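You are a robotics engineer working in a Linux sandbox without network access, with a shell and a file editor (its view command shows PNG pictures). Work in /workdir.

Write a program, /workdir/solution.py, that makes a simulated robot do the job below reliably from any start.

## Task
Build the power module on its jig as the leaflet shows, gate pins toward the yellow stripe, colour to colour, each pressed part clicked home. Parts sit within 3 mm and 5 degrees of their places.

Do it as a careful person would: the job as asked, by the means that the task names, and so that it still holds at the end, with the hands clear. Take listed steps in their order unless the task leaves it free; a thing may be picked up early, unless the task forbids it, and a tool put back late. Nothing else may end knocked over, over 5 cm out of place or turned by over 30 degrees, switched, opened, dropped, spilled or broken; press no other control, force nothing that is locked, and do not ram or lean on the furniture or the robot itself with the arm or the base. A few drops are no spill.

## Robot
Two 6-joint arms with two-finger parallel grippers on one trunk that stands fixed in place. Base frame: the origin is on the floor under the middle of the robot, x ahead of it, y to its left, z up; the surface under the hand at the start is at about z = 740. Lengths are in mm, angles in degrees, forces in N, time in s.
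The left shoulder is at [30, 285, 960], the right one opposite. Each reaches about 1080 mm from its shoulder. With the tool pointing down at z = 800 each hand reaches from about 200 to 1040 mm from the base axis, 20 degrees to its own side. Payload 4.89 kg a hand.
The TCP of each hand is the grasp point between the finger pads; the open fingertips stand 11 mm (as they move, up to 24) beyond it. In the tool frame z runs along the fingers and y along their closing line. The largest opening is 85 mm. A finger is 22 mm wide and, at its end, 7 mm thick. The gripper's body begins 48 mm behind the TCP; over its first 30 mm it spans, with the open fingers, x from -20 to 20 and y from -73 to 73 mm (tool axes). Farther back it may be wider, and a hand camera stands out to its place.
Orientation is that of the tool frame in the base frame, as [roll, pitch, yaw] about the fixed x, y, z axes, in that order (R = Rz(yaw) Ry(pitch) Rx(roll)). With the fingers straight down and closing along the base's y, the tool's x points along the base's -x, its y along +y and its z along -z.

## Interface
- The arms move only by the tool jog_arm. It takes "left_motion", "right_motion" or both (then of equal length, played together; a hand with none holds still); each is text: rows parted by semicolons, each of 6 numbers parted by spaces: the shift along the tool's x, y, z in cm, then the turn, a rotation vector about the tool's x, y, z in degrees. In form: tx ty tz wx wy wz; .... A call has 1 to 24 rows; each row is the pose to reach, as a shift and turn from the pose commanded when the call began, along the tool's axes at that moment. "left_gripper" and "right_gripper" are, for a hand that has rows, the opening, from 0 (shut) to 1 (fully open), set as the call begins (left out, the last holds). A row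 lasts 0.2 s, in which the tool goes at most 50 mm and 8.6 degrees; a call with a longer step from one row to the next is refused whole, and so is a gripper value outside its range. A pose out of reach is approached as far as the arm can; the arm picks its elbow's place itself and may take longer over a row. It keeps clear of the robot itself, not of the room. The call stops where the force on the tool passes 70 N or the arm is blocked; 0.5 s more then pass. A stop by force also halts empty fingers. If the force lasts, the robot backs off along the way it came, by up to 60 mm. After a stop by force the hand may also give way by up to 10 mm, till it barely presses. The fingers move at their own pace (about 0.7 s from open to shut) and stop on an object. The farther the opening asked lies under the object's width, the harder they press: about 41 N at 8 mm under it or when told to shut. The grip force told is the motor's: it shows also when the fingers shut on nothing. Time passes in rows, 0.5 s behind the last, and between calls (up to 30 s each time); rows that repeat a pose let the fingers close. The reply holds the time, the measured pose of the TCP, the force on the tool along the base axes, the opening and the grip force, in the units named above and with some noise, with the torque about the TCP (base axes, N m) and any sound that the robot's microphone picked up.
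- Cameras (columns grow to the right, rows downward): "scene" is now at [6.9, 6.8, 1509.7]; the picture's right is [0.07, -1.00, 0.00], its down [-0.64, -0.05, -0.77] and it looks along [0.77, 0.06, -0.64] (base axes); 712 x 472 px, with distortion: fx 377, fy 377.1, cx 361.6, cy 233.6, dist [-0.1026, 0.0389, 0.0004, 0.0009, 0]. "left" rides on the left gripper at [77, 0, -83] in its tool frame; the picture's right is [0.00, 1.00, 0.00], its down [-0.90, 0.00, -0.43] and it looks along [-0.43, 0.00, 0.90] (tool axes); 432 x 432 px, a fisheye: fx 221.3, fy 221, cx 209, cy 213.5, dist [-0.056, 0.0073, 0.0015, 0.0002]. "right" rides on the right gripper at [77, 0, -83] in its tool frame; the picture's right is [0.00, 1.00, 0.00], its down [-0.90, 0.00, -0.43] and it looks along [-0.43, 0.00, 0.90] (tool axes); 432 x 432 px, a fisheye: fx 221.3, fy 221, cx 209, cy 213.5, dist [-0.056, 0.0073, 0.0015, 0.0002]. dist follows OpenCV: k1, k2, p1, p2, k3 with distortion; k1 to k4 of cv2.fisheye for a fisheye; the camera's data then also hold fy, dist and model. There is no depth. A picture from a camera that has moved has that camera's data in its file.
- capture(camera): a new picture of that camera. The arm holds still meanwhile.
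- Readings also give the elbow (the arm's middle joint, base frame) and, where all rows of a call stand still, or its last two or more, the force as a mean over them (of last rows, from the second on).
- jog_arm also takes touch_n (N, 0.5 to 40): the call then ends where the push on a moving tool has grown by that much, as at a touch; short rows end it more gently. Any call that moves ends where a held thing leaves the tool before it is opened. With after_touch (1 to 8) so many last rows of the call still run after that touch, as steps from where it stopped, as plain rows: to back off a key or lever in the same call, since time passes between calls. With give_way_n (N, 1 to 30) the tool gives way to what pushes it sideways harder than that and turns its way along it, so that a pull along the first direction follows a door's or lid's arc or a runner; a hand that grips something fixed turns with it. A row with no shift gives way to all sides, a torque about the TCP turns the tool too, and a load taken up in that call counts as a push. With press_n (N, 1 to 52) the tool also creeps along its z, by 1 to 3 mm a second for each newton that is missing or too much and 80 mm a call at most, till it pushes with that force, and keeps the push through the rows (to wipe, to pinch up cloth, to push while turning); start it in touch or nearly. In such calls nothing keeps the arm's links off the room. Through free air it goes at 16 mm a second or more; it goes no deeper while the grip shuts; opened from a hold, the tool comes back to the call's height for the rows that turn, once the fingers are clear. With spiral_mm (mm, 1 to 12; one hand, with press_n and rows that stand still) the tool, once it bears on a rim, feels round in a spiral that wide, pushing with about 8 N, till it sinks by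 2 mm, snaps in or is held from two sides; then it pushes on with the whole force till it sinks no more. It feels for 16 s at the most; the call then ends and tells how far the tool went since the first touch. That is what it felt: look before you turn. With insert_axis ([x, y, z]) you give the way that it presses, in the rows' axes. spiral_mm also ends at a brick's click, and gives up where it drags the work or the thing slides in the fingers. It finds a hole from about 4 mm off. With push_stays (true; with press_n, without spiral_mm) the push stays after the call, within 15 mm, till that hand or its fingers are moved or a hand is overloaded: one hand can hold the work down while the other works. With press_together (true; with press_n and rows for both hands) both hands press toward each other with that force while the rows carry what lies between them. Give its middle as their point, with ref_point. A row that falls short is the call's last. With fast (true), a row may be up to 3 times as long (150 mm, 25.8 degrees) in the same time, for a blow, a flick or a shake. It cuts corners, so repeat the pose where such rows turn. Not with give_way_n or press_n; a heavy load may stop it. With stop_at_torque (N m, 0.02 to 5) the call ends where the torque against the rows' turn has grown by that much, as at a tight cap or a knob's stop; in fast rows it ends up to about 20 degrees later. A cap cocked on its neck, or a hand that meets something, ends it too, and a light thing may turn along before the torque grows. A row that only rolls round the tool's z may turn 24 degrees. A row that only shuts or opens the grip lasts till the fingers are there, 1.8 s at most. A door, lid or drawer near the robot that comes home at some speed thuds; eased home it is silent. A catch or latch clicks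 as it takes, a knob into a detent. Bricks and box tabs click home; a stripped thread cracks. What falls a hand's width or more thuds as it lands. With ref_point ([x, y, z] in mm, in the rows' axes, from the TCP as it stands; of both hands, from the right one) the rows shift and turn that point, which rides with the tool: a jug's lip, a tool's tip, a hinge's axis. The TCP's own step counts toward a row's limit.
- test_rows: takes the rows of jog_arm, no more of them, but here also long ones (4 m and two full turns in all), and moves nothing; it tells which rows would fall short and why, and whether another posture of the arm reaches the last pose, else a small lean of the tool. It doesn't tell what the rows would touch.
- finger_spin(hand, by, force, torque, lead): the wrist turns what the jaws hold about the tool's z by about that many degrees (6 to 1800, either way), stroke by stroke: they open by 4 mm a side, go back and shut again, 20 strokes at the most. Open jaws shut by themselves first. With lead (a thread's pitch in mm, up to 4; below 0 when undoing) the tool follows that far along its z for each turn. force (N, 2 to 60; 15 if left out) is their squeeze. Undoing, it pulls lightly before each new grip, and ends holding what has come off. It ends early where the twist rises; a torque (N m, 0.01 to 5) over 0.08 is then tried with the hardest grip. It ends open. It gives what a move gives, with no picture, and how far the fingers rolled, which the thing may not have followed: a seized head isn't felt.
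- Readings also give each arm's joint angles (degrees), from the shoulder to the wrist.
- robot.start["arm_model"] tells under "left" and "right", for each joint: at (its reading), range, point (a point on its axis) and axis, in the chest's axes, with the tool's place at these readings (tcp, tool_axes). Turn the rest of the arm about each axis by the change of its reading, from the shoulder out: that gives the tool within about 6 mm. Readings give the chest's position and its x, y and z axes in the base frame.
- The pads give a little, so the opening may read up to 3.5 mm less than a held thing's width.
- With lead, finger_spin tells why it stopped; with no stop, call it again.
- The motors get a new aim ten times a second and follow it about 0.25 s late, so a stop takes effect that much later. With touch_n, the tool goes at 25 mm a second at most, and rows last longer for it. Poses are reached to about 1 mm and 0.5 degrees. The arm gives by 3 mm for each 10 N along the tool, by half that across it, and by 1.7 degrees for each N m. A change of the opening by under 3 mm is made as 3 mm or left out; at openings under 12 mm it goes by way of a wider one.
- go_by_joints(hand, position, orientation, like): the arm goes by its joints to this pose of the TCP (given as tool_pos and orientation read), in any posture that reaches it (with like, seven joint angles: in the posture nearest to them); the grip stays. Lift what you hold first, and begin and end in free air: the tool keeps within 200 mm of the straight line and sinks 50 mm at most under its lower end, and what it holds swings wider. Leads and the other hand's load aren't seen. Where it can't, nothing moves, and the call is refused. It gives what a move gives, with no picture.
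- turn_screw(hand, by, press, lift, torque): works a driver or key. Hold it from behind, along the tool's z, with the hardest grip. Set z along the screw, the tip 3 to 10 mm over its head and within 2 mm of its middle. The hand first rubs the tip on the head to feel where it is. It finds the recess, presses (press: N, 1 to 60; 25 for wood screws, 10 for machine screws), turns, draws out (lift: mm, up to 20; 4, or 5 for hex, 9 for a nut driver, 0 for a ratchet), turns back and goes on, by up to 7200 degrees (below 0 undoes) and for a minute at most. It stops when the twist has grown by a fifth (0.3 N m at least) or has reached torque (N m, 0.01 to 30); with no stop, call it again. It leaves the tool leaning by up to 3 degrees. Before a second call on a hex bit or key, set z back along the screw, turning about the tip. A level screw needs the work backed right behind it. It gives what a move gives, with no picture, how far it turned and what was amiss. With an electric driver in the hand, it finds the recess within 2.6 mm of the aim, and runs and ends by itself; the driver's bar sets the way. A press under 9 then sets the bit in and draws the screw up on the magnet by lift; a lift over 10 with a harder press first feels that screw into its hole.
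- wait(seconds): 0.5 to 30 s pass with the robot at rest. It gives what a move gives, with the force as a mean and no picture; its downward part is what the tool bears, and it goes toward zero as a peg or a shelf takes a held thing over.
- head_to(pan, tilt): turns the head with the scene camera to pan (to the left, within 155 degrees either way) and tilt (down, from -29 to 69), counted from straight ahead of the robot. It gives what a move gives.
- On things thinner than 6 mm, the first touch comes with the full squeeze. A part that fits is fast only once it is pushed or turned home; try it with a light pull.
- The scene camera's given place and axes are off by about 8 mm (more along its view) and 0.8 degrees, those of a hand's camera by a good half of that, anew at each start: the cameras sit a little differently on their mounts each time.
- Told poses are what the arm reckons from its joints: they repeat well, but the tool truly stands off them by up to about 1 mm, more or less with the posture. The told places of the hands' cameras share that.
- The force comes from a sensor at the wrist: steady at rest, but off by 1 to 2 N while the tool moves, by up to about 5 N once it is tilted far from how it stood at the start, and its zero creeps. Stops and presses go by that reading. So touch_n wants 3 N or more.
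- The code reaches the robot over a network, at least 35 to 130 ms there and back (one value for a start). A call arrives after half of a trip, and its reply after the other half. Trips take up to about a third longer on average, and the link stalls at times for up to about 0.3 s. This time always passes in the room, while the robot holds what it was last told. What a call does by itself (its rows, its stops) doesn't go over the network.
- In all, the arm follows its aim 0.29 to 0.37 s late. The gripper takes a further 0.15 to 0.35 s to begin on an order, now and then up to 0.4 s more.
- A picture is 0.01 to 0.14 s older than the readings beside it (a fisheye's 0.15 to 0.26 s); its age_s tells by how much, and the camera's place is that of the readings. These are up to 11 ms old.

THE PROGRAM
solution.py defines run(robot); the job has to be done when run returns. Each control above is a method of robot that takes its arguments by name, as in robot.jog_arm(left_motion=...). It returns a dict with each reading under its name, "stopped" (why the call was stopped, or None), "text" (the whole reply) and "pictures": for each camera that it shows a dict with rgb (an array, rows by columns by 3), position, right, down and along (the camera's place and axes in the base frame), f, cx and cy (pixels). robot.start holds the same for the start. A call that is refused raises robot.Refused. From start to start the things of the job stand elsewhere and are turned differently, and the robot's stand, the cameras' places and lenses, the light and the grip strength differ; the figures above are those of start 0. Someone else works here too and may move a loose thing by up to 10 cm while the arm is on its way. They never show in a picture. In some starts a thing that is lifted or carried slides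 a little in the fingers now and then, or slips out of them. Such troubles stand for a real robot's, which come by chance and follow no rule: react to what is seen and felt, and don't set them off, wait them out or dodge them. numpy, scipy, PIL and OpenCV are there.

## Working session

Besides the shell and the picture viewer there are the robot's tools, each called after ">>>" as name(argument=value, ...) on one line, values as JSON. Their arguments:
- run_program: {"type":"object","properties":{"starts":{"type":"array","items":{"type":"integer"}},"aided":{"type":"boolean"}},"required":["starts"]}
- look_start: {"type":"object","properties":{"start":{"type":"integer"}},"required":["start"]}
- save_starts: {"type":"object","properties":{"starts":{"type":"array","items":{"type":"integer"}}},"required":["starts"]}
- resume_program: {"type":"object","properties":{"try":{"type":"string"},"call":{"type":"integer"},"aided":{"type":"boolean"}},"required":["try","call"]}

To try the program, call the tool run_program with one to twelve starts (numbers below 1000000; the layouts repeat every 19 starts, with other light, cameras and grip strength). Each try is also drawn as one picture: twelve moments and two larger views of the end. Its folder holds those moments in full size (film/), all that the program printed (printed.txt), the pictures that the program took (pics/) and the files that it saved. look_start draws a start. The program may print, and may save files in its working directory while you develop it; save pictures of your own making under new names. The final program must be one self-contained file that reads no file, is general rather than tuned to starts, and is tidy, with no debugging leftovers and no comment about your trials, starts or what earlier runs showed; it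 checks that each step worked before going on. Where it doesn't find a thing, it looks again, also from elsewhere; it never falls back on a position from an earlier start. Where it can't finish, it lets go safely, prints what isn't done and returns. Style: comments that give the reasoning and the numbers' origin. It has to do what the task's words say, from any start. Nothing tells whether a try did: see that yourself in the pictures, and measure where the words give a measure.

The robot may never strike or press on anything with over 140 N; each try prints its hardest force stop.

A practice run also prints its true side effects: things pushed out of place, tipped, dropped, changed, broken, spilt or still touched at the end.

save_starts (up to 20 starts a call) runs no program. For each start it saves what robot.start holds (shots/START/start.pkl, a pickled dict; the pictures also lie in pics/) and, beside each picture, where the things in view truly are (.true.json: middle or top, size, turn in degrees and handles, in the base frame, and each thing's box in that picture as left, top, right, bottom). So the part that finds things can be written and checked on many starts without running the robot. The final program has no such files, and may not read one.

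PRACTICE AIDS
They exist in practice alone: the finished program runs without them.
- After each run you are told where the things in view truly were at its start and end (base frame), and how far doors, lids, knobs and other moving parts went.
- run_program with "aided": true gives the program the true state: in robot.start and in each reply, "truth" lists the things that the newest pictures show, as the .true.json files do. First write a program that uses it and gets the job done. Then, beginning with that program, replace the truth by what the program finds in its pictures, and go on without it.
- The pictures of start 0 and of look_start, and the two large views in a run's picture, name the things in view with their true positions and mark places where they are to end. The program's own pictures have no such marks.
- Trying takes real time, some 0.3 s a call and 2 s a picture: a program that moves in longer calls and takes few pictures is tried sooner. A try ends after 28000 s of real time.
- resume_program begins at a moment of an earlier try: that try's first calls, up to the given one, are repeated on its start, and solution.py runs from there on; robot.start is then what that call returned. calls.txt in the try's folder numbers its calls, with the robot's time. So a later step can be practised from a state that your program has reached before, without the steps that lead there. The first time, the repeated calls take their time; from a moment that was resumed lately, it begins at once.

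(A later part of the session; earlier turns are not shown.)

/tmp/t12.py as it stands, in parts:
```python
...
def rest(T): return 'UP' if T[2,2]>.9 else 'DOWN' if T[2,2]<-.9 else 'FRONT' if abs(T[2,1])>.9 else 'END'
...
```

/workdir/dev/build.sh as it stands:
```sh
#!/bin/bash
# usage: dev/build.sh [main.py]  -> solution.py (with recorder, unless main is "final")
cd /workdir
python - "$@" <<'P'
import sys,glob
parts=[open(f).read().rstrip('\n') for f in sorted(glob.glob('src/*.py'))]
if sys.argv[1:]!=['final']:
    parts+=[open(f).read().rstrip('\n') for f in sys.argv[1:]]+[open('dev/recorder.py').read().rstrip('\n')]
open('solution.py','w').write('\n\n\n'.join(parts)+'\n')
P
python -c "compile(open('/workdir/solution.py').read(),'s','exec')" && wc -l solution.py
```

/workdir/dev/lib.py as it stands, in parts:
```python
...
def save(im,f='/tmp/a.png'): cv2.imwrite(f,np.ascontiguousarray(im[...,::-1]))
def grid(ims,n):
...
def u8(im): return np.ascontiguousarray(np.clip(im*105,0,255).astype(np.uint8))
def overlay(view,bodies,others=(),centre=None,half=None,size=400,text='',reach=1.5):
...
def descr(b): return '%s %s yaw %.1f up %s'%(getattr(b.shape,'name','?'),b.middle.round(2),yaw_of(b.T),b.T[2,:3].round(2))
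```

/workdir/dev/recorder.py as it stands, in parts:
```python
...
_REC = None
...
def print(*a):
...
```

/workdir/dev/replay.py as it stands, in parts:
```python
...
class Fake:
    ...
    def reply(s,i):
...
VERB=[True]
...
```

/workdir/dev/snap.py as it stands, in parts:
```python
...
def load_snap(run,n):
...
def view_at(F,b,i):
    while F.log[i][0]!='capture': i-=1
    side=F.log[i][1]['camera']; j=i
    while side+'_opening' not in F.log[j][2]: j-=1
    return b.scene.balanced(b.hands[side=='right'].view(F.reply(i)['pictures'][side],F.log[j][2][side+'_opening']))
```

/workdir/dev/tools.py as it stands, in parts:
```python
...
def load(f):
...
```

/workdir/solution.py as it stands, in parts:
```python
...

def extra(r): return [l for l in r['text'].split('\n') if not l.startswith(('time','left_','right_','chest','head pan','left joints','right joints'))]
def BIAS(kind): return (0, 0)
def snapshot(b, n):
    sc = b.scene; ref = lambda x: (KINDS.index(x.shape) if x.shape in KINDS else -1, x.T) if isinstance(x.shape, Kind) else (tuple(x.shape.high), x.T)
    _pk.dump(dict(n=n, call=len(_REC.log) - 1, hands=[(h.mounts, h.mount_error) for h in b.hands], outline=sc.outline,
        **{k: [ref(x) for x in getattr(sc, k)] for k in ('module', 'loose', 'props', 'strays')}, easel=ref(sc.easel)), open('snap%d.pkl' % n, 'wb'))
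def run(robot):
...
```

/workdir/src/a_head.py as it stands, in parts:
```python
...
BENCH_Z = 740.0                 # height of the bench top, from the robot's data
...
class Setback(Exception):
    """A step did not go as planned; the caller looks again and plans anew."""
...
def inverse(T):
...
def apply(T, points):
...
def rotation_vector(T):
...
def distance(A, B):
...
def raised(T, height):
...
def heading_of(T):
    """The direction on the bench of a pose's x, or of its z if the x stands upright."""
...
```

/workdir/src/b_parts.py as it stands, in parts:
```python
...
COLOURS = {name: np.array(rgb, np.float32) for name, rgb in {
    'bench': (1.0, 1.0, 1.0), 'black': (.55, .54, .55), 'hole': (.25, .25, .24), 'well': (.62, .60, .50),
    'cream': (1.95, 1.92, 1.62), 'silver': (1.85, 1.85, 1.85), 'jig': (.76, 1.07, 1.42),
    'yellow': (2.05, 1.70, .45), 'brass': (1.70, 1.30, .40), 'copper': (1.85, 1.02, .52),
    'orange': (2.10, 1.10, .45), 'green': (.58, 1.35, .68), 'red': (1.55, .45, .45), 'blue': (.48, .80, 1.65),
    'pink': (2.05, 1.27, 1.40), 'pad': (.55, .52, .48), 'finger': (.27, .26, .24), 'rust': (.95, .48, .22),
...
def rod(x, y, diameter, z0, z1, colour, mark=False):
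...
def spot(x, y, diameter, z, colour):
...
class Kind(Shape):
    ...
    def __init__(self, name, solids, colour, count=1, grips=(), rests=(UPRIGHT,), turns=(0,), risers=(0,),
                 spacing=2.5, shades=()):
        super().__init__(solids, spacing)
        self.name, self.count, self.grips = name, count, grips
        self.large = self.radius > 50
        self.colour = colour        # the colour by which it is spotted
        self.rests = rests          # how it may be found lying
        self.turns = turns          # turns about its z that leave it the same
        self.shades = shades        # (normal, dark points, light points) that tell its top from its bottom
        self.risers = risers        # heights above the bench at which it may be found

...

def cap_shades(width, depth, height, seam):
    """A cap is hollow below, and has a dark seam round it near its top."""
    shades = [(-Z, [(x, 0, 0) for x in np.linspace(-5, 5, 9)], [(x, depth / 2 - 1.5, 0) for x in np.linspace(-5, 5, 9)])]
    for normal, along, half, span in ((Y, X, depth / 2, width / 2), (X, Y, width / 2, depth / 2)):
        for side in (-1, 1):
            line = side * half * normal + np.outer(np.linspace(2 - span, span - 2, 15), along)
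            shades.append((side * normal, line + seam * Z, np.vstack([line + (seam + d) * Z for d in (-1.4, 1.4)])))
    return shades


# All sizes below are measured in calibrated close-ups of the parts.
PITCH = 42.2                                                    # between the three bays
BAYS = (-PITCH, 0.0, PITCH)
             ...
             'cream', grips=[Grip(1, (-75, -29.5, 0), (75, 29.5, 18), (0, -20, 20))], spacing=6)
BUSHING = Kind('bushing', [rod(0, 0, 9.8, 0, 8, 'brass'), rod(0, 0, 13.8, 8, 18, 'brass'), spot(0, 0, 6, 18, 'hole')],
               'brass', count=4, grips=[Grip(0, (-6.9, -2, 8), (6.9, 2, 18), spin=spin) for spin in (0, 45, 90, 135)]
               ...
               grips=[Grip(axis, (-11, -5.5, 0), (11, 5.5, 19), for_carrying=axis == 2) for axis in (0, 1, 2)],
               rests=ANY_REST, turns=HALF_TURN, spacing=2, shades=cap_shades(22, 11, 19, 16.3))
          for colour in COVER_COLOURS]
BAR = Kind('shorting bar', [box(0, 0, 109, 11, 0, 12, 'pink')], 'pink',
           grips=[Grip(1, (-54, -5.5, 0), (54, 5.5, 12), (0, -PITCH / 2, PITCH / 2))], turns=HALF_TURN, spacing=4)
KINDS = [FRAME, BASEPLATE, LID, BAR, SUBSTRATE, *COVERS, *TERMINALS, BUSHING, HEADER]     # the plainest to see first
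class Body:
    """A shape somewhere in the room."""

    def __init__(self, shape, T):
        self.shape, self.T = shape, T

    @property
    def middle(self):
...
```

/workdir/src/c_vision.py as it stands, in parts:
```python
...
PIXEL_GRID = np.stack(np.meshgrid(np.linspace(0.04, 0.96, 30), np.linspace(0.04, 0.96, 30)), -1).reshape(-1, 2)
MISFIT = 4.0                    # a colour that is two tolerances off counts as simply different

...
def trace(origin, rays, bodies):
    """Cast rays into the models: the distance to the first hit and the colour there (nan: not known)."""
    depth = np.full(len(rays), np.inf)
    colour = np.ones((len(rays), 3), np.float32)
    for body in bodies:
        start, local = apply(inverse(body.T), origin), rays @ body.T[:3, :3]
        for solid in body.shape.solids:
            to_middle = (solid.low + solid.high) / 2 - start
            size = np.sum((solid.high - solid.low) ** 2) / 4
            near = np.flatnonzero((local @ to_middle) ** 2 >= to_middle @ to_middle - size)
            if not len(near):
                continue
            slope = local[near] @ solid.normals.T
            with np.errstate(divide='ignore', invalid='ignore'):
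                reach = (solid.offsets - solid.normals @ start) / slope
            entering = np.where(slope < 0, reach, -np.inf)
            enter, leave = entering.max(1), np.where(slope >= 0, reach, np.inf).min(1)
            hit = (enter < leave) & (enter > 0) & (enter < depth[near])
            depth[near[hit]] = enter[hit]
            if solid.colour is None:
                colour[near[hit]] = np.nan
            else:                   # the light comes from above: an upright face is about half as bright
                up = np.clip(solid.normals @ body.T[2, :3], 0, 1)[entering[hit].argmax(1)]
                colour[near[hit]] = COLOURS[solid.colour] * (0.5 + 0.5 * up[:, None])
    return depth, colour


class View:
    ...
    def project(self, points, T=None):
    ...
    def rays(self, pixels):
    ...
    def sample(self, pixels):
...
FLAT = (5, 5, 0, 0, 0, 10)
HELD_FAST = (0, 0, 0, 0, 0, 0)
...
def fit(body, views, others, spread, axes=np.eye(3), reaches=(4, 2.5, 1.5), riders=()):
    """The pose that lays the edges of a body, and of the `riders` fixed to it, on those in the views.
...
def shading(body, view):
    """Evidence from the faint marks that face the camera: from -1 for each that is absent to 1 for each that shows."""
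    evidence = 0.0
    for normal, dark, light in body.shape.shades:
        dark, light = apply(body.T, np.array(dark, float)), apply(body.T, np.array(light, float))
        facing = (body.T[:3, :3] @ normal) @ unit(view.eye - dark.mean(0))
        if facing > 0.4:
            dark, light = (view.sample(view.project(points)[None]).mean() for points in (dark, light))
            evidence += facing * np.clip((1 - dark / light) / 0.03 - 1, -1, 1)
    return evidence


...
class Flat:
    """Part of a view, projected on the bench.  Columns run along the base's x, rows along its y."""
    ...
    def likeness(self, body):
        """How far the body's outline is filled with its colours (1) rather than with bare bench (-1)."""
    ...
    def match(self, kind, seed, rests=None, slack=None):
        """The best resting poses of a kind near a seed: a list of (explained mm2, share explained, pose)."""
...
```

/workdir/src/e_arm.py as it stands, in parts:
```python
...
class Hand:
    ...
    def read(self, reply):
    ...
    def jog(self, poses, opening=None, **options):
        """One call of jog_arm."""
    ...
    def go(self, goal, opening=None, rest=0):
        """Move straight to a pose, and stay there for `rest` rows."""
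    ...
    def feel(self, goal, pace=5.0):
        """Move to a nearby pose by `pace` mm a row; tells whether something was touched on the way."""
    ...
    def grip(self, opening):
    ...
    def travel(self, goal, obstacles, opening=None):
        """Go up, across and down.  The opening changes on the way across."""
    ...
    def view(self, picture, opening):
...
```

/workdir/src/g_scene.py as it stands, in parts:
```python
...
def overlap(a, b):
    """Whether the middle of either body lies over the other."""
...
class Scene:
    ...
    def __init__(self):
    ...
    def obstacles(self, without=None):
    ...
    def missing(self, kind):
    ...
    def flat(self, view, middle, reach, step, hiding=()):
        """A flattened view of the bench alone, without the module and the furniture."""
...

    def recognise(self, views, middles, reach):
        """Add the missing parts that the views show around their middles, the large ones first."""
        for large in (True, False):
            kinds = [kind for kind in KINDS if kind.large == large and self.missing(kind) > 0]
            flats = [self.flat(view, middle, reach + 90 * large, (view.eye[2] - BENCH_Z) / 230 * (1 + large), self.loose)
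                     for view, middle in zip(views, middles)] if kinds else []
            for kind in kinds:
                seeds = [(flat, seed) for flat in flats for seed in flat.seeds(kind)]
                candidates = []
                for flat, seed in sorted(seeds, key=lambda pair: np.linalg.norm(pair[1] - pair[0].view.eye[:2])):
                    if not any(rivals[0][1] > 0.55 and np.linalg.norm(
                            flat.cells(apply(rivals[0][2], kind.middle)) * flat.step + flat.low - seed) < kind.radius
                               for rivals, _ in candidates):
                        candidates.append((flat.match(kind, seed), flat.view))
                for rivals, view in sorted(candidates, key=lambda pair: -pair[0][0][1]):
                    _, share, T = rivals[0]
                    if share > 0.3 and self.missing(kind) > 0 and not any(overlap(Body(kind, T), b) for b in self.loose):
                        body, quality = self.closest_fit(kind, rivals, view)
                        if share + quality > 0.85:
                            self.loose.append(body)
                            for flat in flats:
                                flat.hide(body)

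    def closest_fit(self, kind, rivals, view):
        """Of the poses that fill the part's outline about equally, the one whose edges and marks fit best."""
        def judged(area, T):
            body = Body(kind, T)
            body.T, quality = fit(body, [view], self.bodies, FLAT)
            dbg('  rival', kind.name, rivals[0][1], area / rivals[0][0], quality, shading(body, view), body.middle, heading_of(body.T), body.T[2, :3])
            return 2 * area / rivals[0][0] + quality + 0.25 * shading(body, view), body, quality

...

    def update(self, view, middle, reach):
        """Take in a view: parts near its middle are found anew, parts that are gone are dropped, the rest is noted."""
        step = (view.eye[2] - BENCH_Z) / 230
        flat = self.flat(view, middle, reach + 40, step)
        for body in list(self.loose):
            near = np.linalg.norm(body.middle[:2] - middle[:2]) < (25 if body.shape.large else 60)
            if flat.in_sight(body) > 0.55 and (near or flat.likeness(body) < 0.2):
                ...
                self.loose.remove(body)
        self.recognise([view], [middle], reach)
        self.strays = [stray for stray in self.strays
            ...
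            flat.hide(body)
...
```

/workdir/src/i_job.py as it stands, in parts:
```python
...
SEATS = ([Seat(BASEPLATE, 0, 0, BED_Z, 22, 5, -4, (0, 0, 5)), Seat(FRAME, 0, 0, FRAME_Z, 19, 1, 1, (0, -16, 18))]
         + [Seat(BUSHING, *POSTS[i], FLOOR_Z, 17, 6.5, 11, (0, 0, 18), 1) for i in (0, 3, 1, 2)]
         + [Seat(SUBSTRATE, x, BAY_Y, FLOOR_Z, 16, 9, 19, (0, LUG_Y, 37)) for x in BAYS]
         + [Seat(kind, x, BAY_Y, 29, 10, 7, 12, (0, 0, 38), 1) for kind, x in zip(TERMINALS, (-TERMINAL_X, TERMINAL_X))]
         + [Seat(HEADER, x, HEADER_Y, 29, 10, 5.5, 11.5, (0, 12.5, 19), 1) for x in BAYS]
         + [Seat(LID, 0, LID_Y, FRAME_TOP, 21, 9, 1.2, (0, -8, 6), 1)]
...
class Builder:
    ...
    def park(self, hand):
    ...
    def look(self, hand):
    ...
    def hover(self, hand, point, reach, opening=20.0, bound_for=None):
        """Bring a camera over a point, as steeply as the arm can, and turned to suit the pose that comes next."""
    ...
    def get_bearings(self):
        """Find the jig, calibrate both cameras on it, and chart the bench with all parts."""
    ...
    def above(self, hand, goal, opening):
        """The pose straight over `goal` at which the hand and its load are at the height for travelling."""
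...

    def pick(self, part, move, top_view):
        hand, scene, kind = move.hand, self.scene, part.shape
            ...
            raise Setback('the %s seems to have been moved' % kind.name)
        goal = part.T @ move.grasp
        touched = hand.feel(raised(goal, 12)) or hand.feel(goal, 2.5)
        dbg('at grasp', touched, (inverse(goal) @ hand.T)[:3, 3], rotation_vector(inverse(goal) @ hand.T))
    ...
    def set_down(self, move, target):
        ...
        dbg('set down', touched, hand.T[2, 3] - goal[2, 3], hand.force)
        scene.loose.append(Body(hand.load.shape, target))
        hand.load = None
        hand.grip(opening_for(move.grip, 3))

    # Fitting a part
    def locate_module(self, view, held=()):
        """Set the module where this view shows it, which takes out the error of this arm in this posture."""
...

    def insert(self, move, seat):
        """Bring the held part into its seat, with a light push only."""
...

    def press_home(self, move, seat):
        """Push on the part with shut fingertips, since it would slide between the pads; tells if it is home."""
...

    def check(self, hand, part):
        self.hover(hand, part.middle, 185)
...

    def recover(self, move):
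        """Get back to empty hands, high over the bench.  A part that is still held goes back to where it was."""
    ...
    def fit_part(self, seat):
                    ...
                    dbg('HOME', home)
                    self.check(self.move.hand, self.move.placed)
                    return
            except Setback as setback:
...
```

```bash
cd /workdir && python - <<'E'
p='src/c_vision.py'; s=open(p).read()
s=s.replace('''    colour = np.ones((len(rays), 3), np.float32)
    for body in bodies:''','''    colour = np.full((len(rays), 3), SHADED_BENCH, np.float32)
    for body in bodies:''')
s=s.replace('''MISFIT = 4.0 ''','''SHADED_BENCH = 0.8              # beside a part, the bench shows between 0.6 and 1 of its brightness
MISFIT = 4.0 ''')
s=s.replace("for normal, dark, light in body.shape.shades:","for normal, dark, light, contrast in body.shape.shades:").replace("(1 - dark / light) / 0.03 - 1","(1 - dark / light) / contrast - 1")
open(p,'w').write(s)
p='src/b_parts.py'; s=open(p).read()
a=s.index("def cap_shades"); b=s.index("# All sizes below")
s=s[:a]+'''def cap_shades(width, depth, height, seam):
    """A cap is hollow below, which is 70 % darker, and has a seam near its top, which is 6 % darker."""
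    hollow = np.outer(np.linspace(-5, 5, 9), X)
    shades = [(-Z, hollow, hollow + (depth / 2 - 1.5) * Y, 0.25)]
    for normal, along, half, span in ((Y, X, depth / 2, width / 2), (X, Y, width / 2, depth / 2)):
        for side in (-1, 1):
            line = side * half * normal + np.outer(np.linspace(2 - span, span - 2, 15), along) + seam * Z
            shades.append((side * normal, line, np.vstack([line - 1.4 * Z, line + 1.4 * Z]), 0.03))
    return shades


'''+s[b:]
s=s.replace("cap_shades(width, depth, height, seam)","cap_shades(width, depth, seam)").replace("cap_shades(22, 11, 19, 16.3)","cap_shades(22, 11, 16.3)").replace("# (normal, dark points, light points) that tell","# (normal, dark points, light points, least contrast) that tell")
open(p,'w').write(s)
E
cp /tmp/rivals.pkl /tmp/rivals0.pkl; OMP_NUM_THREADS=1 python /tmp/t11.py 015_start4 015_start2 014_start4 013_start5 013_start2 012_start4 012_start2; python /tmp/t12.py | grep -v 'bushing d'
cat > /tmp/t13.py <<'E'
exec(open('/tmp/t12.py').read().split('import collections')[0])
import collections; M=collections.defaultdict(list)
for a,b in zip(pickle.load(open('/tmp/rivals0.pkl','rb')),R):
    if a[5]:
        x,y=max(a[5],key=score),max(b[5],key=score); M[a[2],rest(y[4])].append((x[1],y[1],distance(x[4],y[4])))
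for k,v in M.items(): print(k,len(v),np.mean(v,0).round(2),np.min(v,0).round(2)[:2],np.max(v,0)[2].round(2))
E
python /tmp/t13.py
```

```text
189
015_start4 650 orange cover d 3 h 162 m 0.25 ('UP', 30, [0.89, 1.0, 0.0, 0.97]) ('DOWN', 30, [0.89, 1.0, -0.98, 0.97])
015_start4 689 green cover d 2 h 161 m 0.23 ('UP', 30, [0.97, 1.0, 0.0, 0.98]) ('DOWN', 30, [0.97, 1.0, -0.92, 0.98])
015_start4 711 yellow cover d 0 h 162 m 0.33 ('FRONT', -36, [1.0, 1.0, 1.0, 0.99]) ('FRONT', 144, [1.0, 1.0, -0.32, 0.99])
015_start4 722 yellow cover d 46 h 260 m 0.25 ('DOWN', 69, [0.86, 0.89, 0.98, 0.8]) ('UP', 69, [0.86, 0.89, 0.0, 0.8])
015_start4 725 yellow cover d 1 h 162 m 0.25 ('DOWN', 68, [0.91, 1.0, 1.0, 0.87]) ('UP', 68, [0.91, 1.0, 0.0, 0.87])
015_start4 741 yellow cover d 2 h 163 m 0.36 ('FRONT', -150, [1.0, 1.0, 1.0, 0.97]) ('FRONT', 30, [1.0, 1.0, -0.45, 0.97])
015_start4 759 yellow cover d 5 h 162 m 0.38 ('END', -150, [0.75, 1.0, 1.0, 0.97]) ('END', 30, [0.75, 1.0, -0.54, 0.97])
015_start4 767 yellow cover d 7 h 163 m 0.35 ('END', -150, [0.78, 1.0, 1.0, 0.97]) ('END', 30, [0.78, 1.0, -0.41, 0.97])
015_start4 785 yellow cover d 2 h 163 m 0.35 ('FRONT', 150, [1.0, 1.0, 1.0, 0.99]) ('FRONT', -30, [1.0, 1.0, -0.42, 0.99])
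015_start4 800 yellow cover d 4 h 162 m 0.39 ('END', 0, [0.81, 1.0, 1.0, 0.97]) ('UP', 0, [0.96, 0.76, 0.0, 0.85])
015_start4 839 yellow cover d 3 h 162 m 0.43 ('END', 0, [0.79, 1.0, 1.0, 0.96]) ('UP', 0, [0.9, 0.76, 0.0, 0.86])
015_start2 554 orange cover d 1 h 162 m 0.23 ('UP', 0, [1.0, 1.0, 0.0, 0.99]) ('DOWN', 0, [1.0, 1.0, -0.94, 0.99])
015_start2 591 green cover d 2 h 162 m 0.21 ('UP', 60, [1.0, 1.0, 0.0, 0.98]) ('DOWN', 60, [1.0, 1.0, -0.86, 0.98])
015_start2 623 green cover d 3 h 162 m 0.24 ('UP', 0, [1.0, 1.0, 0.0, 0.99]) ('DOWN', 0, [1.0, 1.0, -0.95, 0.99])
015_start2 690 yellow cover d 2 h 162 m 0.23 ('UP', -1, [1.0, 1.0, 0.0, 0.99]) ('DOWN', -1, [1.0, 1.0, -0.91, 0.99])
012_start4 565 header d 270 h 285 m 0.21 ('UP', 20, [1.0, 0.77, 0.0, 0.61]) ('END', -162, [0.87, 0.68, 0.0, 0.64])
012_start4 652 header d 271 h 285 m 0.21 ('UP', 22, [1.0, 0.75, 0.0, 0.6]) ('FRONT', -119, [0.99, 0.56, 0.0, 0.6])
012_start2 490 header no seed
('bushing', 'FRONT') 51 [0.13 0.29 0.35]
('bushing', 'UP') 28 [0.05 0.06 0.1 ]
('header', 'FRONT') 28 [0.55 0.77 0.94]
('substrate', 'UP') 22 [0.42 0.45 0.53]
('terminal', 'UP') 19 [0.64 0.81 9.  ]
('cover', 'FRONT') 13 [0.26 0.3  0.35]
('cover', 'UP') 6 [0.21 0.22 0.23]
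('cover', 'DOWN') 2 [0.25 0.25 0.25]
('cover', 'END') 7 [0.35 0.36 0.38]
('header', 'UP') 12 [0.21 0.22 0.34]
('bushing', 'FRONT') 51 [0.6  0.48 0.77] [0.51 0.39] 1.56
('bushing', 'UP') 28 [1.   1.   0.01] [1. 1.] 0.02
('header', 'FRONT') 28 [0.44 0.88 0.07] [0.33 0.62] 0.13
('substrate', 'UP') 22 [0.96 0.96 0.01] [0.85 0.85] 0.02
('red terminal', 'UP') 11 [0.86 0.94 0.04] [0.67 0.77] 0.19
('blue terminal', 'UP') 8 [0.98 0.98 0.08] [0.87 0.9 ] 0.13
('orange cover', 'FRONT') 3 [1.   1.   0.01] [1. 1.] 0.02
('orange cover', 'UP') 2 [1.   1.   0.02] [1. 1.] 0.02
('green cover', 'FRONT') 3 [0.55 1.   0.13] [0.31 1.  ] 0.18
('green cover', 'UP') 3 [0.43 1.   6.46] [0.35 1.  ] 19.0
('yellow cover', 'FRONT') 7 [0.99 0.99 0.01] [0.95 0.96] 0.06
('yellow cover', 'DOWN') 2 [0.93 0.95 0.13] [0.86 0.89] 0.25
('yellow cover', 'END') 7 [1.   1.   0.01] [1. 1.] 0.01
('yellow cover', 'UP') 1 [1.   1.   0.01] [1. 1.] 0.01
('header', 'UP') 12 [0.91 0.8  0.37] [0.81 0.68] 0.58
```

```bash
cd /workdir && cat > /tmp/t14.py <<'E'
exec(open('/workdir/dev/snap.py').read()); VERB[0]=False
import re
exec('\n'.join(open('/tmp/t12.py').read().split('import collections')[0].split('\n')[1:]))
sel=[r for r in R if r[2]=='bushing' and r[5] and rest(max(r[5],key=score)[4])=='FRONT' and r[4][2]<910][::9][:4]+[r for r in R if r[2]=='header' and r[5] and rest(max(r[5],key=score)[4])=='UP'][:1]
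ims=[[],[],[]]
for run,call,name,p,eye,rows in sel:
    F,b=load_snap(run,2); view=view_at(F,b,call); kind=[k for k in KINDS if k.name==name][0]
    T=max(rows,key=score)[4]
    for j,SHADED_BENCH in enumerate((1.0,0.8)):
        body=Body(kind,T); body.T,q=fit(body,[view],[],FLAT); print(run,call,SHADED_BENCH,round(q,2),descr(body))
        ims[j].append(overlay(view,[body],half=22,size=320,text='%.2f'%q))
    c=view.project(body.middle[None])[0]; k=320/44; px=np.stack(np.meshgrid(np.arange(320),np.arange(320)),-1).reshape(-1,2)/k+c-22
    ims[2].append(u8(np.nan_to_num(trace(view.eye,view.rays(px),[body])[1]).reshape(320,320,3)))
save(grid(sum(ims,[]),len(sel)))
E
python /tmp/t14.py
```

```text
015_start4 106 1.0 0.59 bushing [655.72  80.52 746.9 ] yaw 61.7 up [0. 1. 0.]
015_start4 106 0.8 0.51 bushing [654.84  79.21 746.9 ] yaw 59.2 up [0. 1. 0.]
015_start2 147 1.0 0.63 bushing [ 742.25 -154.91  746.9 ] yaw -112.1 up [0. 1. 0.]
015_start2 147 0.8 0.47 bushing [ 742.12 -155.47  746.9 ] yaw -111.0 up [0. 1. 0.]
014_start4 212 1.0 0.57 bushing [888.55  11.2  746.9 ] yaw 60.8 up [0. 1. 0.]
014_start4 212 0.8 0.47 bushing [888.19  10.78 746.9 ] yaw 58.8 up [0. 1. 0.]
013_start5 193 1.0 0.58 bushing [697.06 306.36 746.9 ] yaw -145.5 up [0. 1. 0.]
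013_start5 193 0.8 0.46 bushing [695.77 305.35 746.9 ] yaw -143.2 up [0. 1. 0.]
013_start5 480 1.0 0.9 header [ 734.01 -129.4   753.  ] yaw 46.5 up [0. 0. 1.]
013_start5 480 0.8 0.79 header [ 734.02 -129.46  753.  ] yaw 46.7 up [0. 0. 1.]
```

View /tmp/a.png

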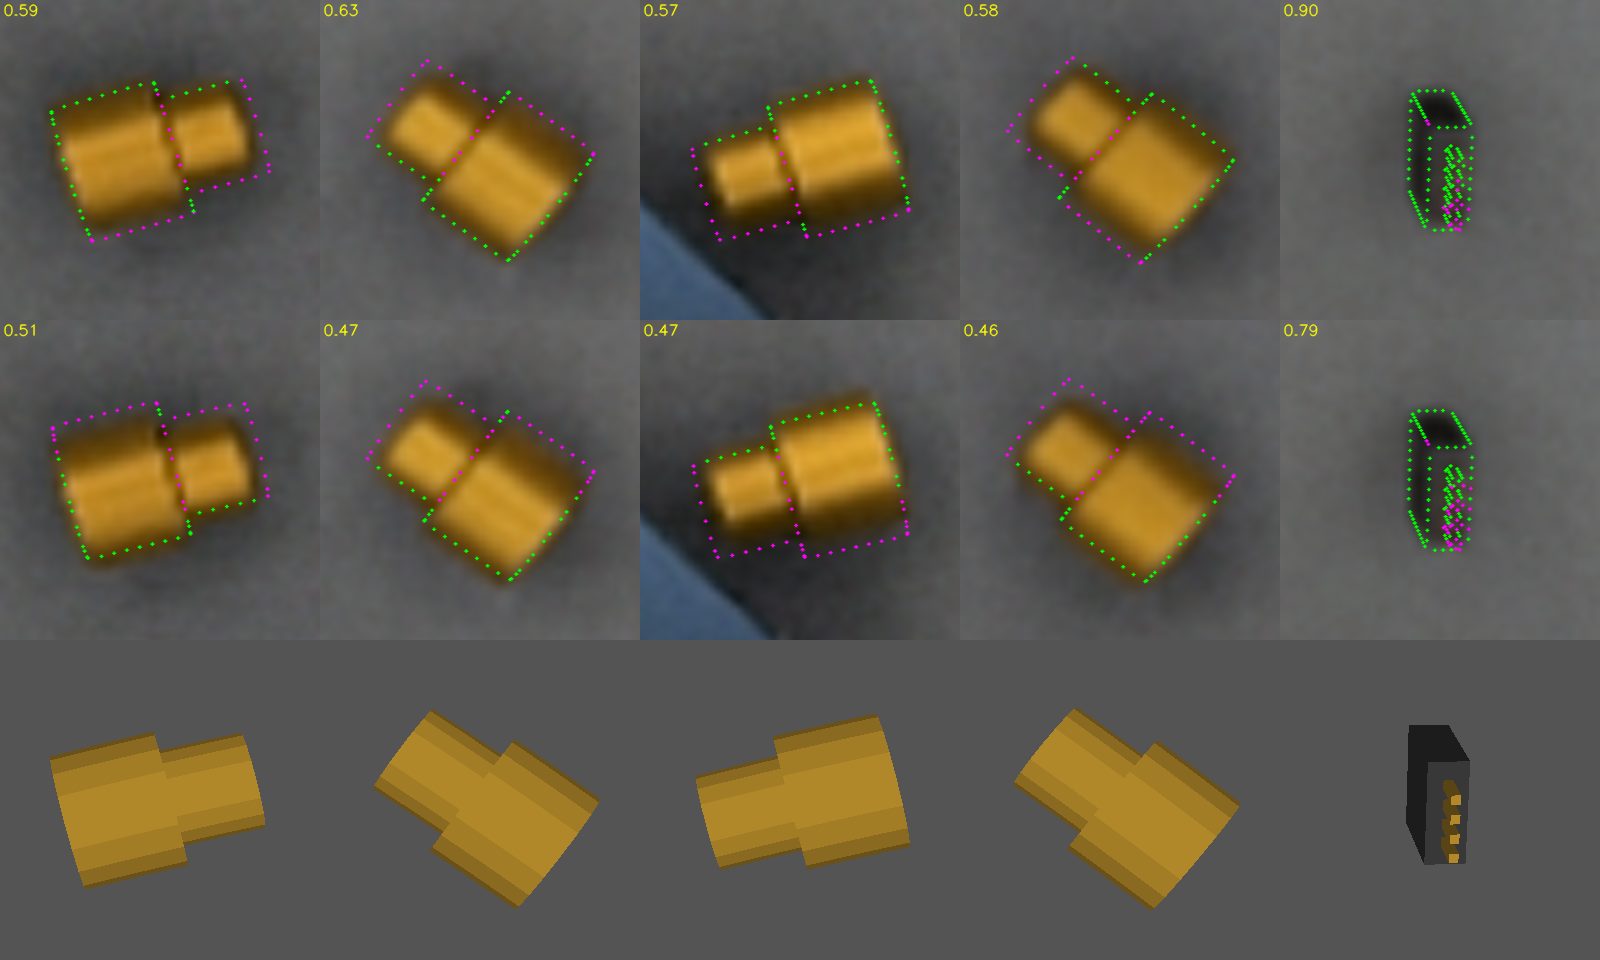

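```bash
cd /workdir && cat > /tmp/t15.py <<'E'
exec(open('/workdir/dev/snap.py').read()); VERB[0]=False
exec('\n'.join(open('/tmp/t12.py').read().split('import collections')[0].split('\n')[1:]))
sel=[r for r in R if r[2]=='bushing' and r[5] and rest(max(r[5],key=score)[4])=='FRONT' and r[4][2]<910][::3]
P=[];Q=[]
for run,call,name,p,eye,rows in sel:
    F,b=load_snap(run,2); view=view_at(F,b,call); T=max(rows,key=score)[4]
    xs=np.arange(-12,12.01,.25)
    pts=apply(T,np.array([[(x,1,z) for x in xs] for z in (11,13,15)],float)); pr=view.sample(view.project(pts)).mean(0)
    sat=(pr[:,0]-pr[:,2])/pr.mean(1); w=np.clip(sat,0,.9); c=(w*xs).sum()/w.sum()
    P.append([np.interp(np.arange(-10,10.1,1)+c,xs,pr[:,k]) for k in range(3)])
    pts=apply(T,np.array([[(x+c,6,z) for z in np.arange(-3,21.1,1)] for x in (-1,0,1)],float)); Q.append(view.sample(view.project(pts)).mean(0).T)
print(np.mean(P,0)); print(np.mean(Q,0))
E
python /tmp/t15.py
```

```text
[[0.69 0.67 0.67 0.68 0.77 0.95 1.22 1.53 1.77 1.83 1.82 1.86 1.82 1.61 1.29 0.97 0.74 0.64 0.66 0.77 0.91]
 [0.69 0.67 0.65 0.57 0.55 0.66 0.86 1.11 1.29 1.33 1.32 1.36 1.33 1.16 0.9  0.67 0.54 0.55 0.65 0.76 0.85]
 [0.7  0.68 0.61 0.4  0.17 0.11 0.18 0.29 0.38 0.36 0.33 0.38 0.39 0.31 0.2  0.12 0.19 0.42 0.65 0.73 0.73]]
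[[0.67 0.66 0.64 0.67 0.83 1.53 1.84 1.83 1.81 1.81 1.78 1.39 1.68 1.84 1.84 1.84 1.83 1.84 1.84 1.84 1.82 1.27 0.64 0.6  0.62]
 [0.68 0.66 0.64 0.62 0.63 1.15 1.36 1.33 1.32 1.33 1.31 0.96 1.22 1.35 1.34 1.34 1.34 1.34 1.33 1.34 1.36 0.97 0.55 0.6  0.63]
 [0.68 0.67 0.65 0.55 0.27 0.44 0.46 0.39 0.38 0.4  0.44 0.12 0.35 0.4  0.36 0.36 0.36 0.36 0.36 0.37 0.5  0.44 0.4  0.6  0.64]]
```

```bash
cd /workdir && python - <<'E'
p='src/c_vision.py'; s=open(p).read()
old=s[s.index("            else:                   # the light comes from above"):s.index("    return depth, colour")]
s=s.replace(old,'''            else:                   # the light comes from above: an upright face is half as bright, or less if it shines
                up = np.clip(solid.normals @ body.T[2, :3], 0, 1)[entering[hit].argmax(1), None]
                shade = 0.38 + 0.66 * up ** 3 if solid.colour == 'brass' else 0.5 + 0.5 * up
                colour[near[hit]] = COLOURS[solid.colour] * shade
''')
open(p,'w').write(s)
p='src/b_parts.py'; s=open(p).read()
s=s.replace("rod(0, 0, 9.8, 0, 8, 'brass'), rod(0, 0, 13.8, 8, 18, 'brass'), spot(0, 0, 6, 18, 'hole')]","rod(0, 0, 9.8, 0, 8, 'brass'), rod(0, 0, 13.8, 8, 18, 'brass')]\n               + [spot(0, 0, 6, z, 'hole') for z in (0, 18)]")
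open(p,'w').write(s)
E
OMP_NUM_THREADS=1 python /tmp/t11.py 015_start4 015_start2 014_start4 013_start5 013_start2 012_start4 012_start2; python /tmp/t12.py | grep  '^('; python /tmp/t13.py | grep 'bush\|head'; python /tmp/t14.py
```

```text
189
('bushing', 'FRONT') 51 [0.32 0.5  0.67]
('bushing', 'UP') 28 [0.05 0.06 0.1 ]
('header', 'FRONT') 28 [0.57 0.82 0.97]
('substrate', 'UP') 22 [0.42 0.45 0.53]
('terminal', 'UP') 19 [0.64 0.81 9.  ]
('cover', 'FRONT') 13 [0.26 0.3  0.35]
('cover', 'UP') 6 [0.21 0.22 0.23]
('cover', 'DOWN') 2 [0.25 0.25 0.25]
('cover', 'END') 7 [0.35 0.36 0.38]
('header', 'UP') 12 [0.23 0.29 0.4 ]
('bushing', 'FRONT') 51 [0.6  0.74 0.41] [0.51 0.58] 0.67
('bushing', 'UP') 28 [1.   1.   0.01] [1. 1.] 0.02
('header', 'FRONT') 28 [0.44 0.93 0.07] [0.33 0.85] 0.15
('header', 'UP') 12 [0.91 0.83 0.25] [0.81 0.7 ] 0.39
015_start4 106 1.0 0.78 bushing [655.7   80.05 746.9 ] yaw 60.1 up [0. 1. 0.]
015_start4 106 0.8 0.78 bushing [655.61  80.32 746.9 ] yaw 62.3 up [0. 1. 0.]
015_start2 147 1.0 0.81 bushing [ 742.26 -154.34  746.9 ] yaw -112.1 up [0. 1. 0.]
015_start2 147 0.8 0.73 bushing [ 742.44 -154.55  746.9 ] yaw -111.2 up [0. 1. 0.]
014_start4 212 1.0 0.71 bushing [888.89  11.73 746.9 ] yaw 61.6 up [0. 1. 0.]
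014_start4 212 0.8 0.66 bushing [888.73  11.63 746.9 ] yaw 60.3 up [0. 1. 0.]
013_start5 193 1.0 0.78 bushing [696.64 306.18 746.9 ] yaw -144.6 up [0. 1. 0.]
013_start5 193 0.8 0.83 bushing [696.81 306.17 746.9 ] yaw -145.8 up [0. 1. 0.]
013_start5 480 1.0 0.9 header [ 733.99 -129.47  753.  ] yaw 46.6 up [0. 0. 1.]
013_start5 480 0.8 0.82 header [ 734.02 -129.53  753.  ] yaw 46.8 up [0. 0. 1.]
```

```bash
cd /workdir && cat > /tmp/v4.py <<'E'
exec(open('/workdir/dev/snap.py').read())
F=Fake('015_start2'); ims=[]
for i in (524,721,724,727,741):
    while F.log[i][0]!='capture': i-=1
    im=F.reply(i)['pictures'][F.log[i][1]['camera']]['rgb']; ims.append(np.clip(cv2.resize(im[40:340,66:366],None,fx=1.3,fy=1.3,interpolation=cv2.INTER_CUBIC)*1.3,0,255).astype(np.uint8))
save(grid(ims[:2]+ims[3:],4))
E
python /tmp/v4.py; python /tmp/lg.py 015_start2 714 731 right | cut -c1-250
```

```text
714 cap {'camera': 'right'} None None None F None None None ['taken']
715 jog {'touch_n': 3.5, 'right_motion': '8 rows, last -0.13 0.01 3.33 -0.00 -0.00 -0.02'} 1226.9 [734.4, -461.6, 779.5] [-180.0, 0.0, 99.4] F [0.1, 0.1, 1.1] 20.0 0.0 []
716 jog {'touch_n': 3.5, 'right_motion': '6 rows, last 0.00 0.02 1.21 -0.00 -0.00 -0.02'} 1228.7 [735.3, -461.2, 767.6] [-180.0, 0.0, 99.4] F [0.2, -0.1, 0.7] 20.0 0.0 []
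717 jog {'right_motion': '1 rows, last 0.00 0.00 0.00 0.00 0.00 0.00', 'right_gripper': 0.0} 1230.0 [735.4, -461.2, 767.6] [-180.0, 0.0, 99.4] F [0.4, -0.2, 0.6] 10.8 42.6 []
718 jog {'right_motion': '2 rows, last 0.01 0.02 -7.86 -0.00 -0.00 0.03'} 1231.1 [734.9, -461.4, 846.5] [-180.0, -0.1, 99.4] F [0.3, 0.0, -0.2] 10.8 43.0 []
719 jog {'right_motion': '23 rows, last 44.45 13.67 0.04 0.05 -0.00 -170.45'} 1236.3 [796.3, 0.1, 846.0] [179.8, 0.1, -90.3] F [0.0, -0.2, 0.6] 10.8 42.7 []
720 jog {'right_motion': '2 rows, last 0.02 -0.04 1.34 0.07 0.03 -0.05'} 1237.3 [796.2, -0.8, 832.4] [179.8, 0.1, -89.8] F [0.4, 0.1, 0.8] 10.8 42.9 []
721 cap {'camera': 'right'} None None None F None None None ['taken']
722 jog {'right_motion': '1 rows, last 0.69 -0.15 -1.77 0.19 -6.91 0.63'} 1238.7 [797.7, -7.8, 850.5] [-179.6, 6.7, -90.4] F [0.6, -0.1, -0.2] 10.8 42.1 []
723 jog {'touch_n': 3.5, 'right_motion': '16 rows, last 0.24 -0.02 2.10 -0.10 -0.08 0.09'} 1242.5 [798.5, -7.7, 828.7] [179.9, 7.1, -90.5] F [0.3, 0.6, 0.6] 10.8 42.7 []
724 jog {'right_motion': '1 rows, last -0.34 0.00 -2.88 -0.13 -0.11 -0.11'} 1243.4 [798.8, -7.6, 858.2] [179.9, 7.1, -90.5] F [-0.2, 0.5, -0.5] 10.8 42.5 []
725 jog {'right_motion': '1 rows, last -0.02 0.01 0.01 0.20 0.16 0.16'} 1244.2 [798.6, -7.6, 858.2] [179.9, 7.1, -90.5] F [0.3, 0.3, -0.1] 10.8 43.1 []
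726 jog {'right_motion': '2 rows, last 0.08 0.00 0.68 0.07 0.05 0.05'} 1245.3 [798.3, -7.2, 850.9] [-179.8, 6.7, -90.8] F [0.7, 0.4, 0.7] 10.8 42.4 []
727 cap {'camera': 'right'} None None None F None None None ['taken']
728 jog {'right_motion': '2 rows, last -0.81 0.08 2.36 -0.60 15.11 -0.08'} 1246.6 [798.3, 3.2, 828.6] [179.7, -8.5, -90.5] F [0.4, 0.2, 1.1] 10.8 42.8 []
729 jog {'touch_n': 3.5, 'right_motion': '15 rows, last -0.31 -0.00 2.07 -0.06 -0.08 0.03'} 1248.4 [797.9, 3.2, 823.0] [179.6, -8.4, -90.5] F [0.1, -0.4, 1.6] 10.8 43.0 ["stopped in row 6 (right hand): the force on the tool changed by as much as was 
730 cap {'camera': 'right'} None None None F None None None ['taken']
731 jog {'press_n': 9, 'spiral_mm': 3, 'right_motion': '3 rows, last 0.00 0.00 0.00 0.00 0.00 0.00'} 1261.7 [797.1, 1.0, 816.8] [180.0, -5.7, -88.9] F [1.4, 2.0, 1.5] 10.8 42.9 ['the right tool went since the first touch: [-1.2, -2.3, -5.8]', 'stoppe
```

View /tmp/a.png

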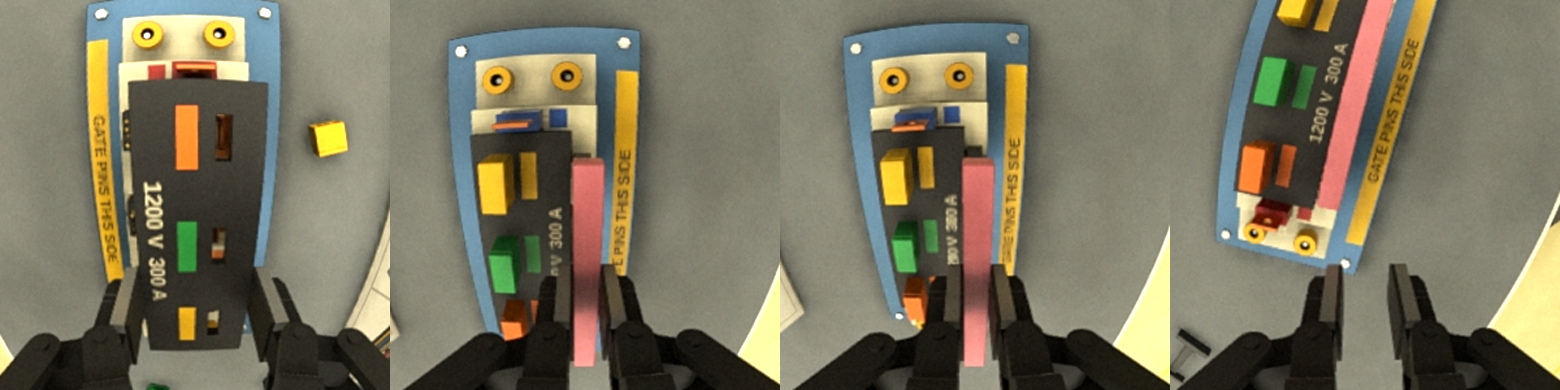

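```bash
cd /workdir && python - <<'E'
p='src/b_parts.py'; s=open(p).read()
s=s.replace('''    def __init__(self, shape, T):
        self.shape, self.T = shape, T
''','''    def __init__(self, shape, T):
        self.shape, self.T = shape, T
        self.rivals = []            # other poses that its picture allows
''')
open(p,'w').write(s)

p='src/g_scene.py'; s=open(p).read()
s=s.replace('''    def recognise(self, views, middles, reach):
        """Add the missing parts that the views show around their middles, the large ones first."""''','''    def recognise(self, views, middles, reach, expected=()):
        """Add the missing parts that the views show around their middles, the large ones first."""''')
s=s.replace("candidates.append((flat.match(kind, seed), flat.view))","candidates.append((flat.match(kind, seed), flat))")
s=s.replace("for rivals, view in sorted(candidates, key=lambda pair: -pair[0][0][1]):","for rivals, source in sorted(candidates, key=lambda pair: -pair[0][0][1]):")
s=s.replace("body, quality = self.closest_fit(kind, rivals, view)","body, quality = self.closest_fit(kind, rivals, source, expected)")
a=s.index("    def closest_fit("); b=s.index("    def update(")
s=s[:a]+'''    def judge(self, kind, T, flats, others):
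        """Fit a pose to these views: a merit for its edges, colours and marks; the edges' share; the body."""
        body = Body(kind, T)
        body.T, quality = fit(body, [flat.view for flat in flats], others, FLAT)
        return quality + np.mean([flat.likeness(body) / 2 + shading(body, flat.view) / 4 for flat in flats]), quality, body

    def closest_fit(self, kind, rivals, flat, expected):
        """The best of the poses that fill the part's outline; a near tie goes to the pose that was expected."""
        judged = []
        for area, _, T in rivals:
            if area > 0.65 * rivals[0][0]:
                merit, quality, body = self.judge(kind, T, [flat], self.bodies)
                known = any(b.shape is kind and b.T[:3, 2] @ T[:3, 2] > 0.9 and distance(b.T, T) < 5 for b in expected)
                judged.append((merit + area / rivals[0][0] + 0.25 * known, quality, body))
                dbg('  rival', kind.name, rivals[0][1], area / rivals[0][0], quality, merit, known + 0, body.middle, heading_of(body.T), body.T[2, :3])
        best, quality, body = max(judged, key=lambda entry: entry[0])
        body.rivals = [other.T for merit, _, other in judged if other is not body and merit > best - 0.5]
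        return body, quality

'''+s[b:]
s=s.replace('''        for body in list(self.loose):
            near =''','''        expected = list(self.loose)
        for body in expected:
            near =''').replace("self.recognise([view], [middle], reach)","self.recognise([view], [middle], reach, expected)")
open(p,'w').write(s)

p='src/i_job.py'; s=open(p).read()
a=s.index("    def pick(self"); b=s.index("        goal = part.T @ move.grasp\n        touched")
s=s[:a]+'''    def confirm(self, part, top_view, view):
        """Refine a part's pose by a second view, from over the grasp; is it still there, and does it lie that way?"""
        kind, others = part.shape, [body for body in self.scene.bodies if body is not part]
        flats = [Flat(v, part.middle, kind.radius + 35, 1.0 + kind.large) for v in (top_view, view)]
        steep = view.eye[2] - BENCH_Z > 0.5 * np.linalg.norm(view.eye - part.middle)
        judged = [self.scene.judge(kind, T, flats[:1 + steep], others) for T in [part.T] + part.rivals * int(steep)]
        merit, _, best = max(judged, key=lambda entry: entry[0])
        misread = merit > judged[0][0] + 0.08
        part.T = (best if misread else judged[0][2]).T
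        evidence = fit(part, [view], others, HELD_FAST, reaches=(2.5,))[1] + flats[1].likeness(part)
        dbg('hover fit', steep, np.array([j[0] for j in judged]), evidence, part.middle)
        if (misread or evidence < 0.85) and np.linalg.norm(part.middle - self.doubted) > 1.5:
            self.doubted = part.middle      # if it is found at this very place again, that is believed
            raise Setback('the %s does not lie as it seemed to' % kind.name)

    def pick(self, part, move, top_view):
        hand, scene, kind = move.hand, self.scene, part.shape
        hand.travel(self.above(hand, part.T @ move.grasp, move.grip.width), scene.obstacles(), move.opening)
        self.confirm(part, top_view, self.look(hand))
'''+s[b:]
s=s.replace('''        scene.loose.append(Body(hand.load.shape, target))
        hand.load = None
''','''        scene.loose.append(Body(hand.load.shape, target))
        scene.props = [prop for prop in scene.props if not overlap(prop, scene.loose[-1])]
        hand.load = None
''')
a=s.index("    def insert(self"); b=s.index("    def press_home(")
s=s[:a]+'''    def locate_load(self, hand, view):
        """A long part may have slid or tipped between the pads, which tells at its ends."""
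        held = Body(hand.load.shape, hand.T @ hand.load.T)
        spread = (2, 0, 4, 0, 0, 0) if held.shape is BAR else (5, 1, 8, 1, 5, 2)    # the bar is too thin to show a tilt
        T, quality = max((fit(held, [view], self.scene.bodies, spread, hand.T[:3, :3], reaches)
                          for reaches in ((2.5, 1.5), (8, 4, 2.5, 1.5))),
                         key=lambda found: found[1] - distance(found[0], held.T) / 100)
        dbg('in hand', quality, (inverse(hand.T) @ T)[:3, 3] - hand.load.T[:3, 3], rotation_vector(inverse(hand.T) @ T @ inverse(hand.load.T)))
        if quality < 0.5:
            raise Setback('the %s is not in the fingers as it was taken' % held.shape.name)
        hand.load.T = inverse(hand.T) @ T

    def insert(self, move, seat):
        """Bring the held part into its seat, with a light push only."""
        hand, scene, kind = move.hand, self.scene, seat.kind
        for _ in range(2):
            hand.travel(raised(move.target, seat.entry + 9) @ inverse(hand.load.T), scene.obstacles())
            view = self.look(hand)
            if kind.large:
                self.locate_load(hand, view)
            move.target = self.locate_module(view, [Body(kind, hand.T @ hand.load.T)]) @ move.target
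            goal = move.target @ inverse(hand.load.T)

            def state(tag):
                P = inverse(scene.module[0].T @ seat.offset) @ hand.T @ hand.load.T
                dbg('  ', tag, P[:3, 3], 'F', hand.force, 'o', hand.opening)

            hand.go(raised(goal, seat.entry + 8))
            hand.feel(raised(goal, -5), 1.5)
            state('feel')
            if hand.T[2, 3] - goal[2, 3] > seat.slack:
                reply = hand.jog([hand.aim] * 3, press_n=9, spiral_mm=3)
                state('spiral ' + ' | '.join(extra(reply))[42:75])
            if -3.5 < hand.T[2, 3] - goal[2, 3] < seat.slack or hand.clicks > move.clicks:
                return
        raise Setback('the %s does not go into its seat' % kind.name)

'''+s[b:]
a=s.index("    def check(self"); b=s.index("    def recover(self")
s=s[:a]+s[b:]
s=s.replace('''                    self.check(self.move.hand, self.move.placed)
''','')
open(p,'w').write(s)
E
cat > dev/m2.py <<'E'
def extra(r): return [l for l in r['text'].split('\n') if not l.startswith(('time','left_','right_','chest','head pan','left joints','right joints'))]
def snapshot(b, n):
    sc = b.scene; ref = lambda x: (KINDS.index(x.shape) if x.shape in KINDS else -1, x.T) if isinstance(x.shape, Kind) else (tuple(x.shape.high), x.T)
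    _pk.dump(dict(n=n, call=len(_REC.log) - 1, hands=[(h.mounts, h.mount_error) for h in b.hands], outline=sc.outline,
        **{k: [ref(x) for x in getattr(sc, k)] for k in ('module', 'loose', 'props', 'strays')}, easel=ref(sc.easel)), open('snap%d.pkl' % n, 'wb'))
def run(robot):
    b = Builder(robot); b.get_bearings()
    dbg('missing', [k.name for k in KINDS if b.scene.missing(k)])
    try:
        for n, seat in enumerate(SEATS[:LAST]):
            snapshot(b, n); dbg('=====', n, seat.kind.name)
            b.fit_part(seat)
    except Setback as e: print('FAILED', n, e)
    snapshot(b, LAST)
    for hand in b.hands[::-1]:
        b.hover(hand, b.scene.module[0].middle, 200); b.look(hand)
    for h in b.hands: b.park(h)
LAST = 19
E
sed -i 's/for _ in range(12):\n            try/XX/' src/i_job.py; dev/build.sh dev/m2.py; cat > /tmp/rp.py <<'E'
import sys
exec(open('/workdir/dev/lib.py').read()); exec(open('/workdir/dev/replay.py').read())
_d=dbg
def dbg(*a):
    if not a[0].startswith('  rival'): _d(F.i,*a)
def extra(r): return ['']
F=Fake(sys.argv[1],int(sys.argv[2])); b=Builder(F); t=time.time()
try:
    b.get_bearings()
    for seat in SEATS: b.fit_part(seat)
except Done: pass
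print(time.time()-t)
E
python /tmp/rp.py 015_start2 125 | cut -c1-150 | tail -22
```

```text
1693 solution.py
38 cal right [-5.77 -0.9   3.87] [-0.17  0.43  0.23] [820.36  -0.22 740.  ] slips [0.1  0.2  0.18]
56 cal left [1.5  3.05 5.51] [ 0.1   0.41 -0.2 ] [820.24   0.35 740.  ] slips [0.17 0.16 0.12]
56 plan baseplate stops 0 left w 52.0 lean 0.0 0.0 to [820.24   0.35 758.  ] merit 2.31 2
59 plan baseplate stops 0 left w 52.0 lean 0.0 0.0 to [820.24   0.35 758.  ] merit 2.31 2
61 hover fit True [1.37] 1.69 [944.21 327.62 754.5 ]
63 at grasp False [-0.36 -0.39 -0.51] [ 0.   -0.1   0.03]
69 in hand 0.91 [-0.25 -0.25  0.96] [-0.   -0.    0.08]
69 module 1.0 [0.11 0.05 0.  ] 0.04
71    feel [ 0.16  0.17 -0.86] F [ 0.3  0.  -3. ] o 51.9
DIVERGED at 72 jog_arm capture
40.991976261138916
```

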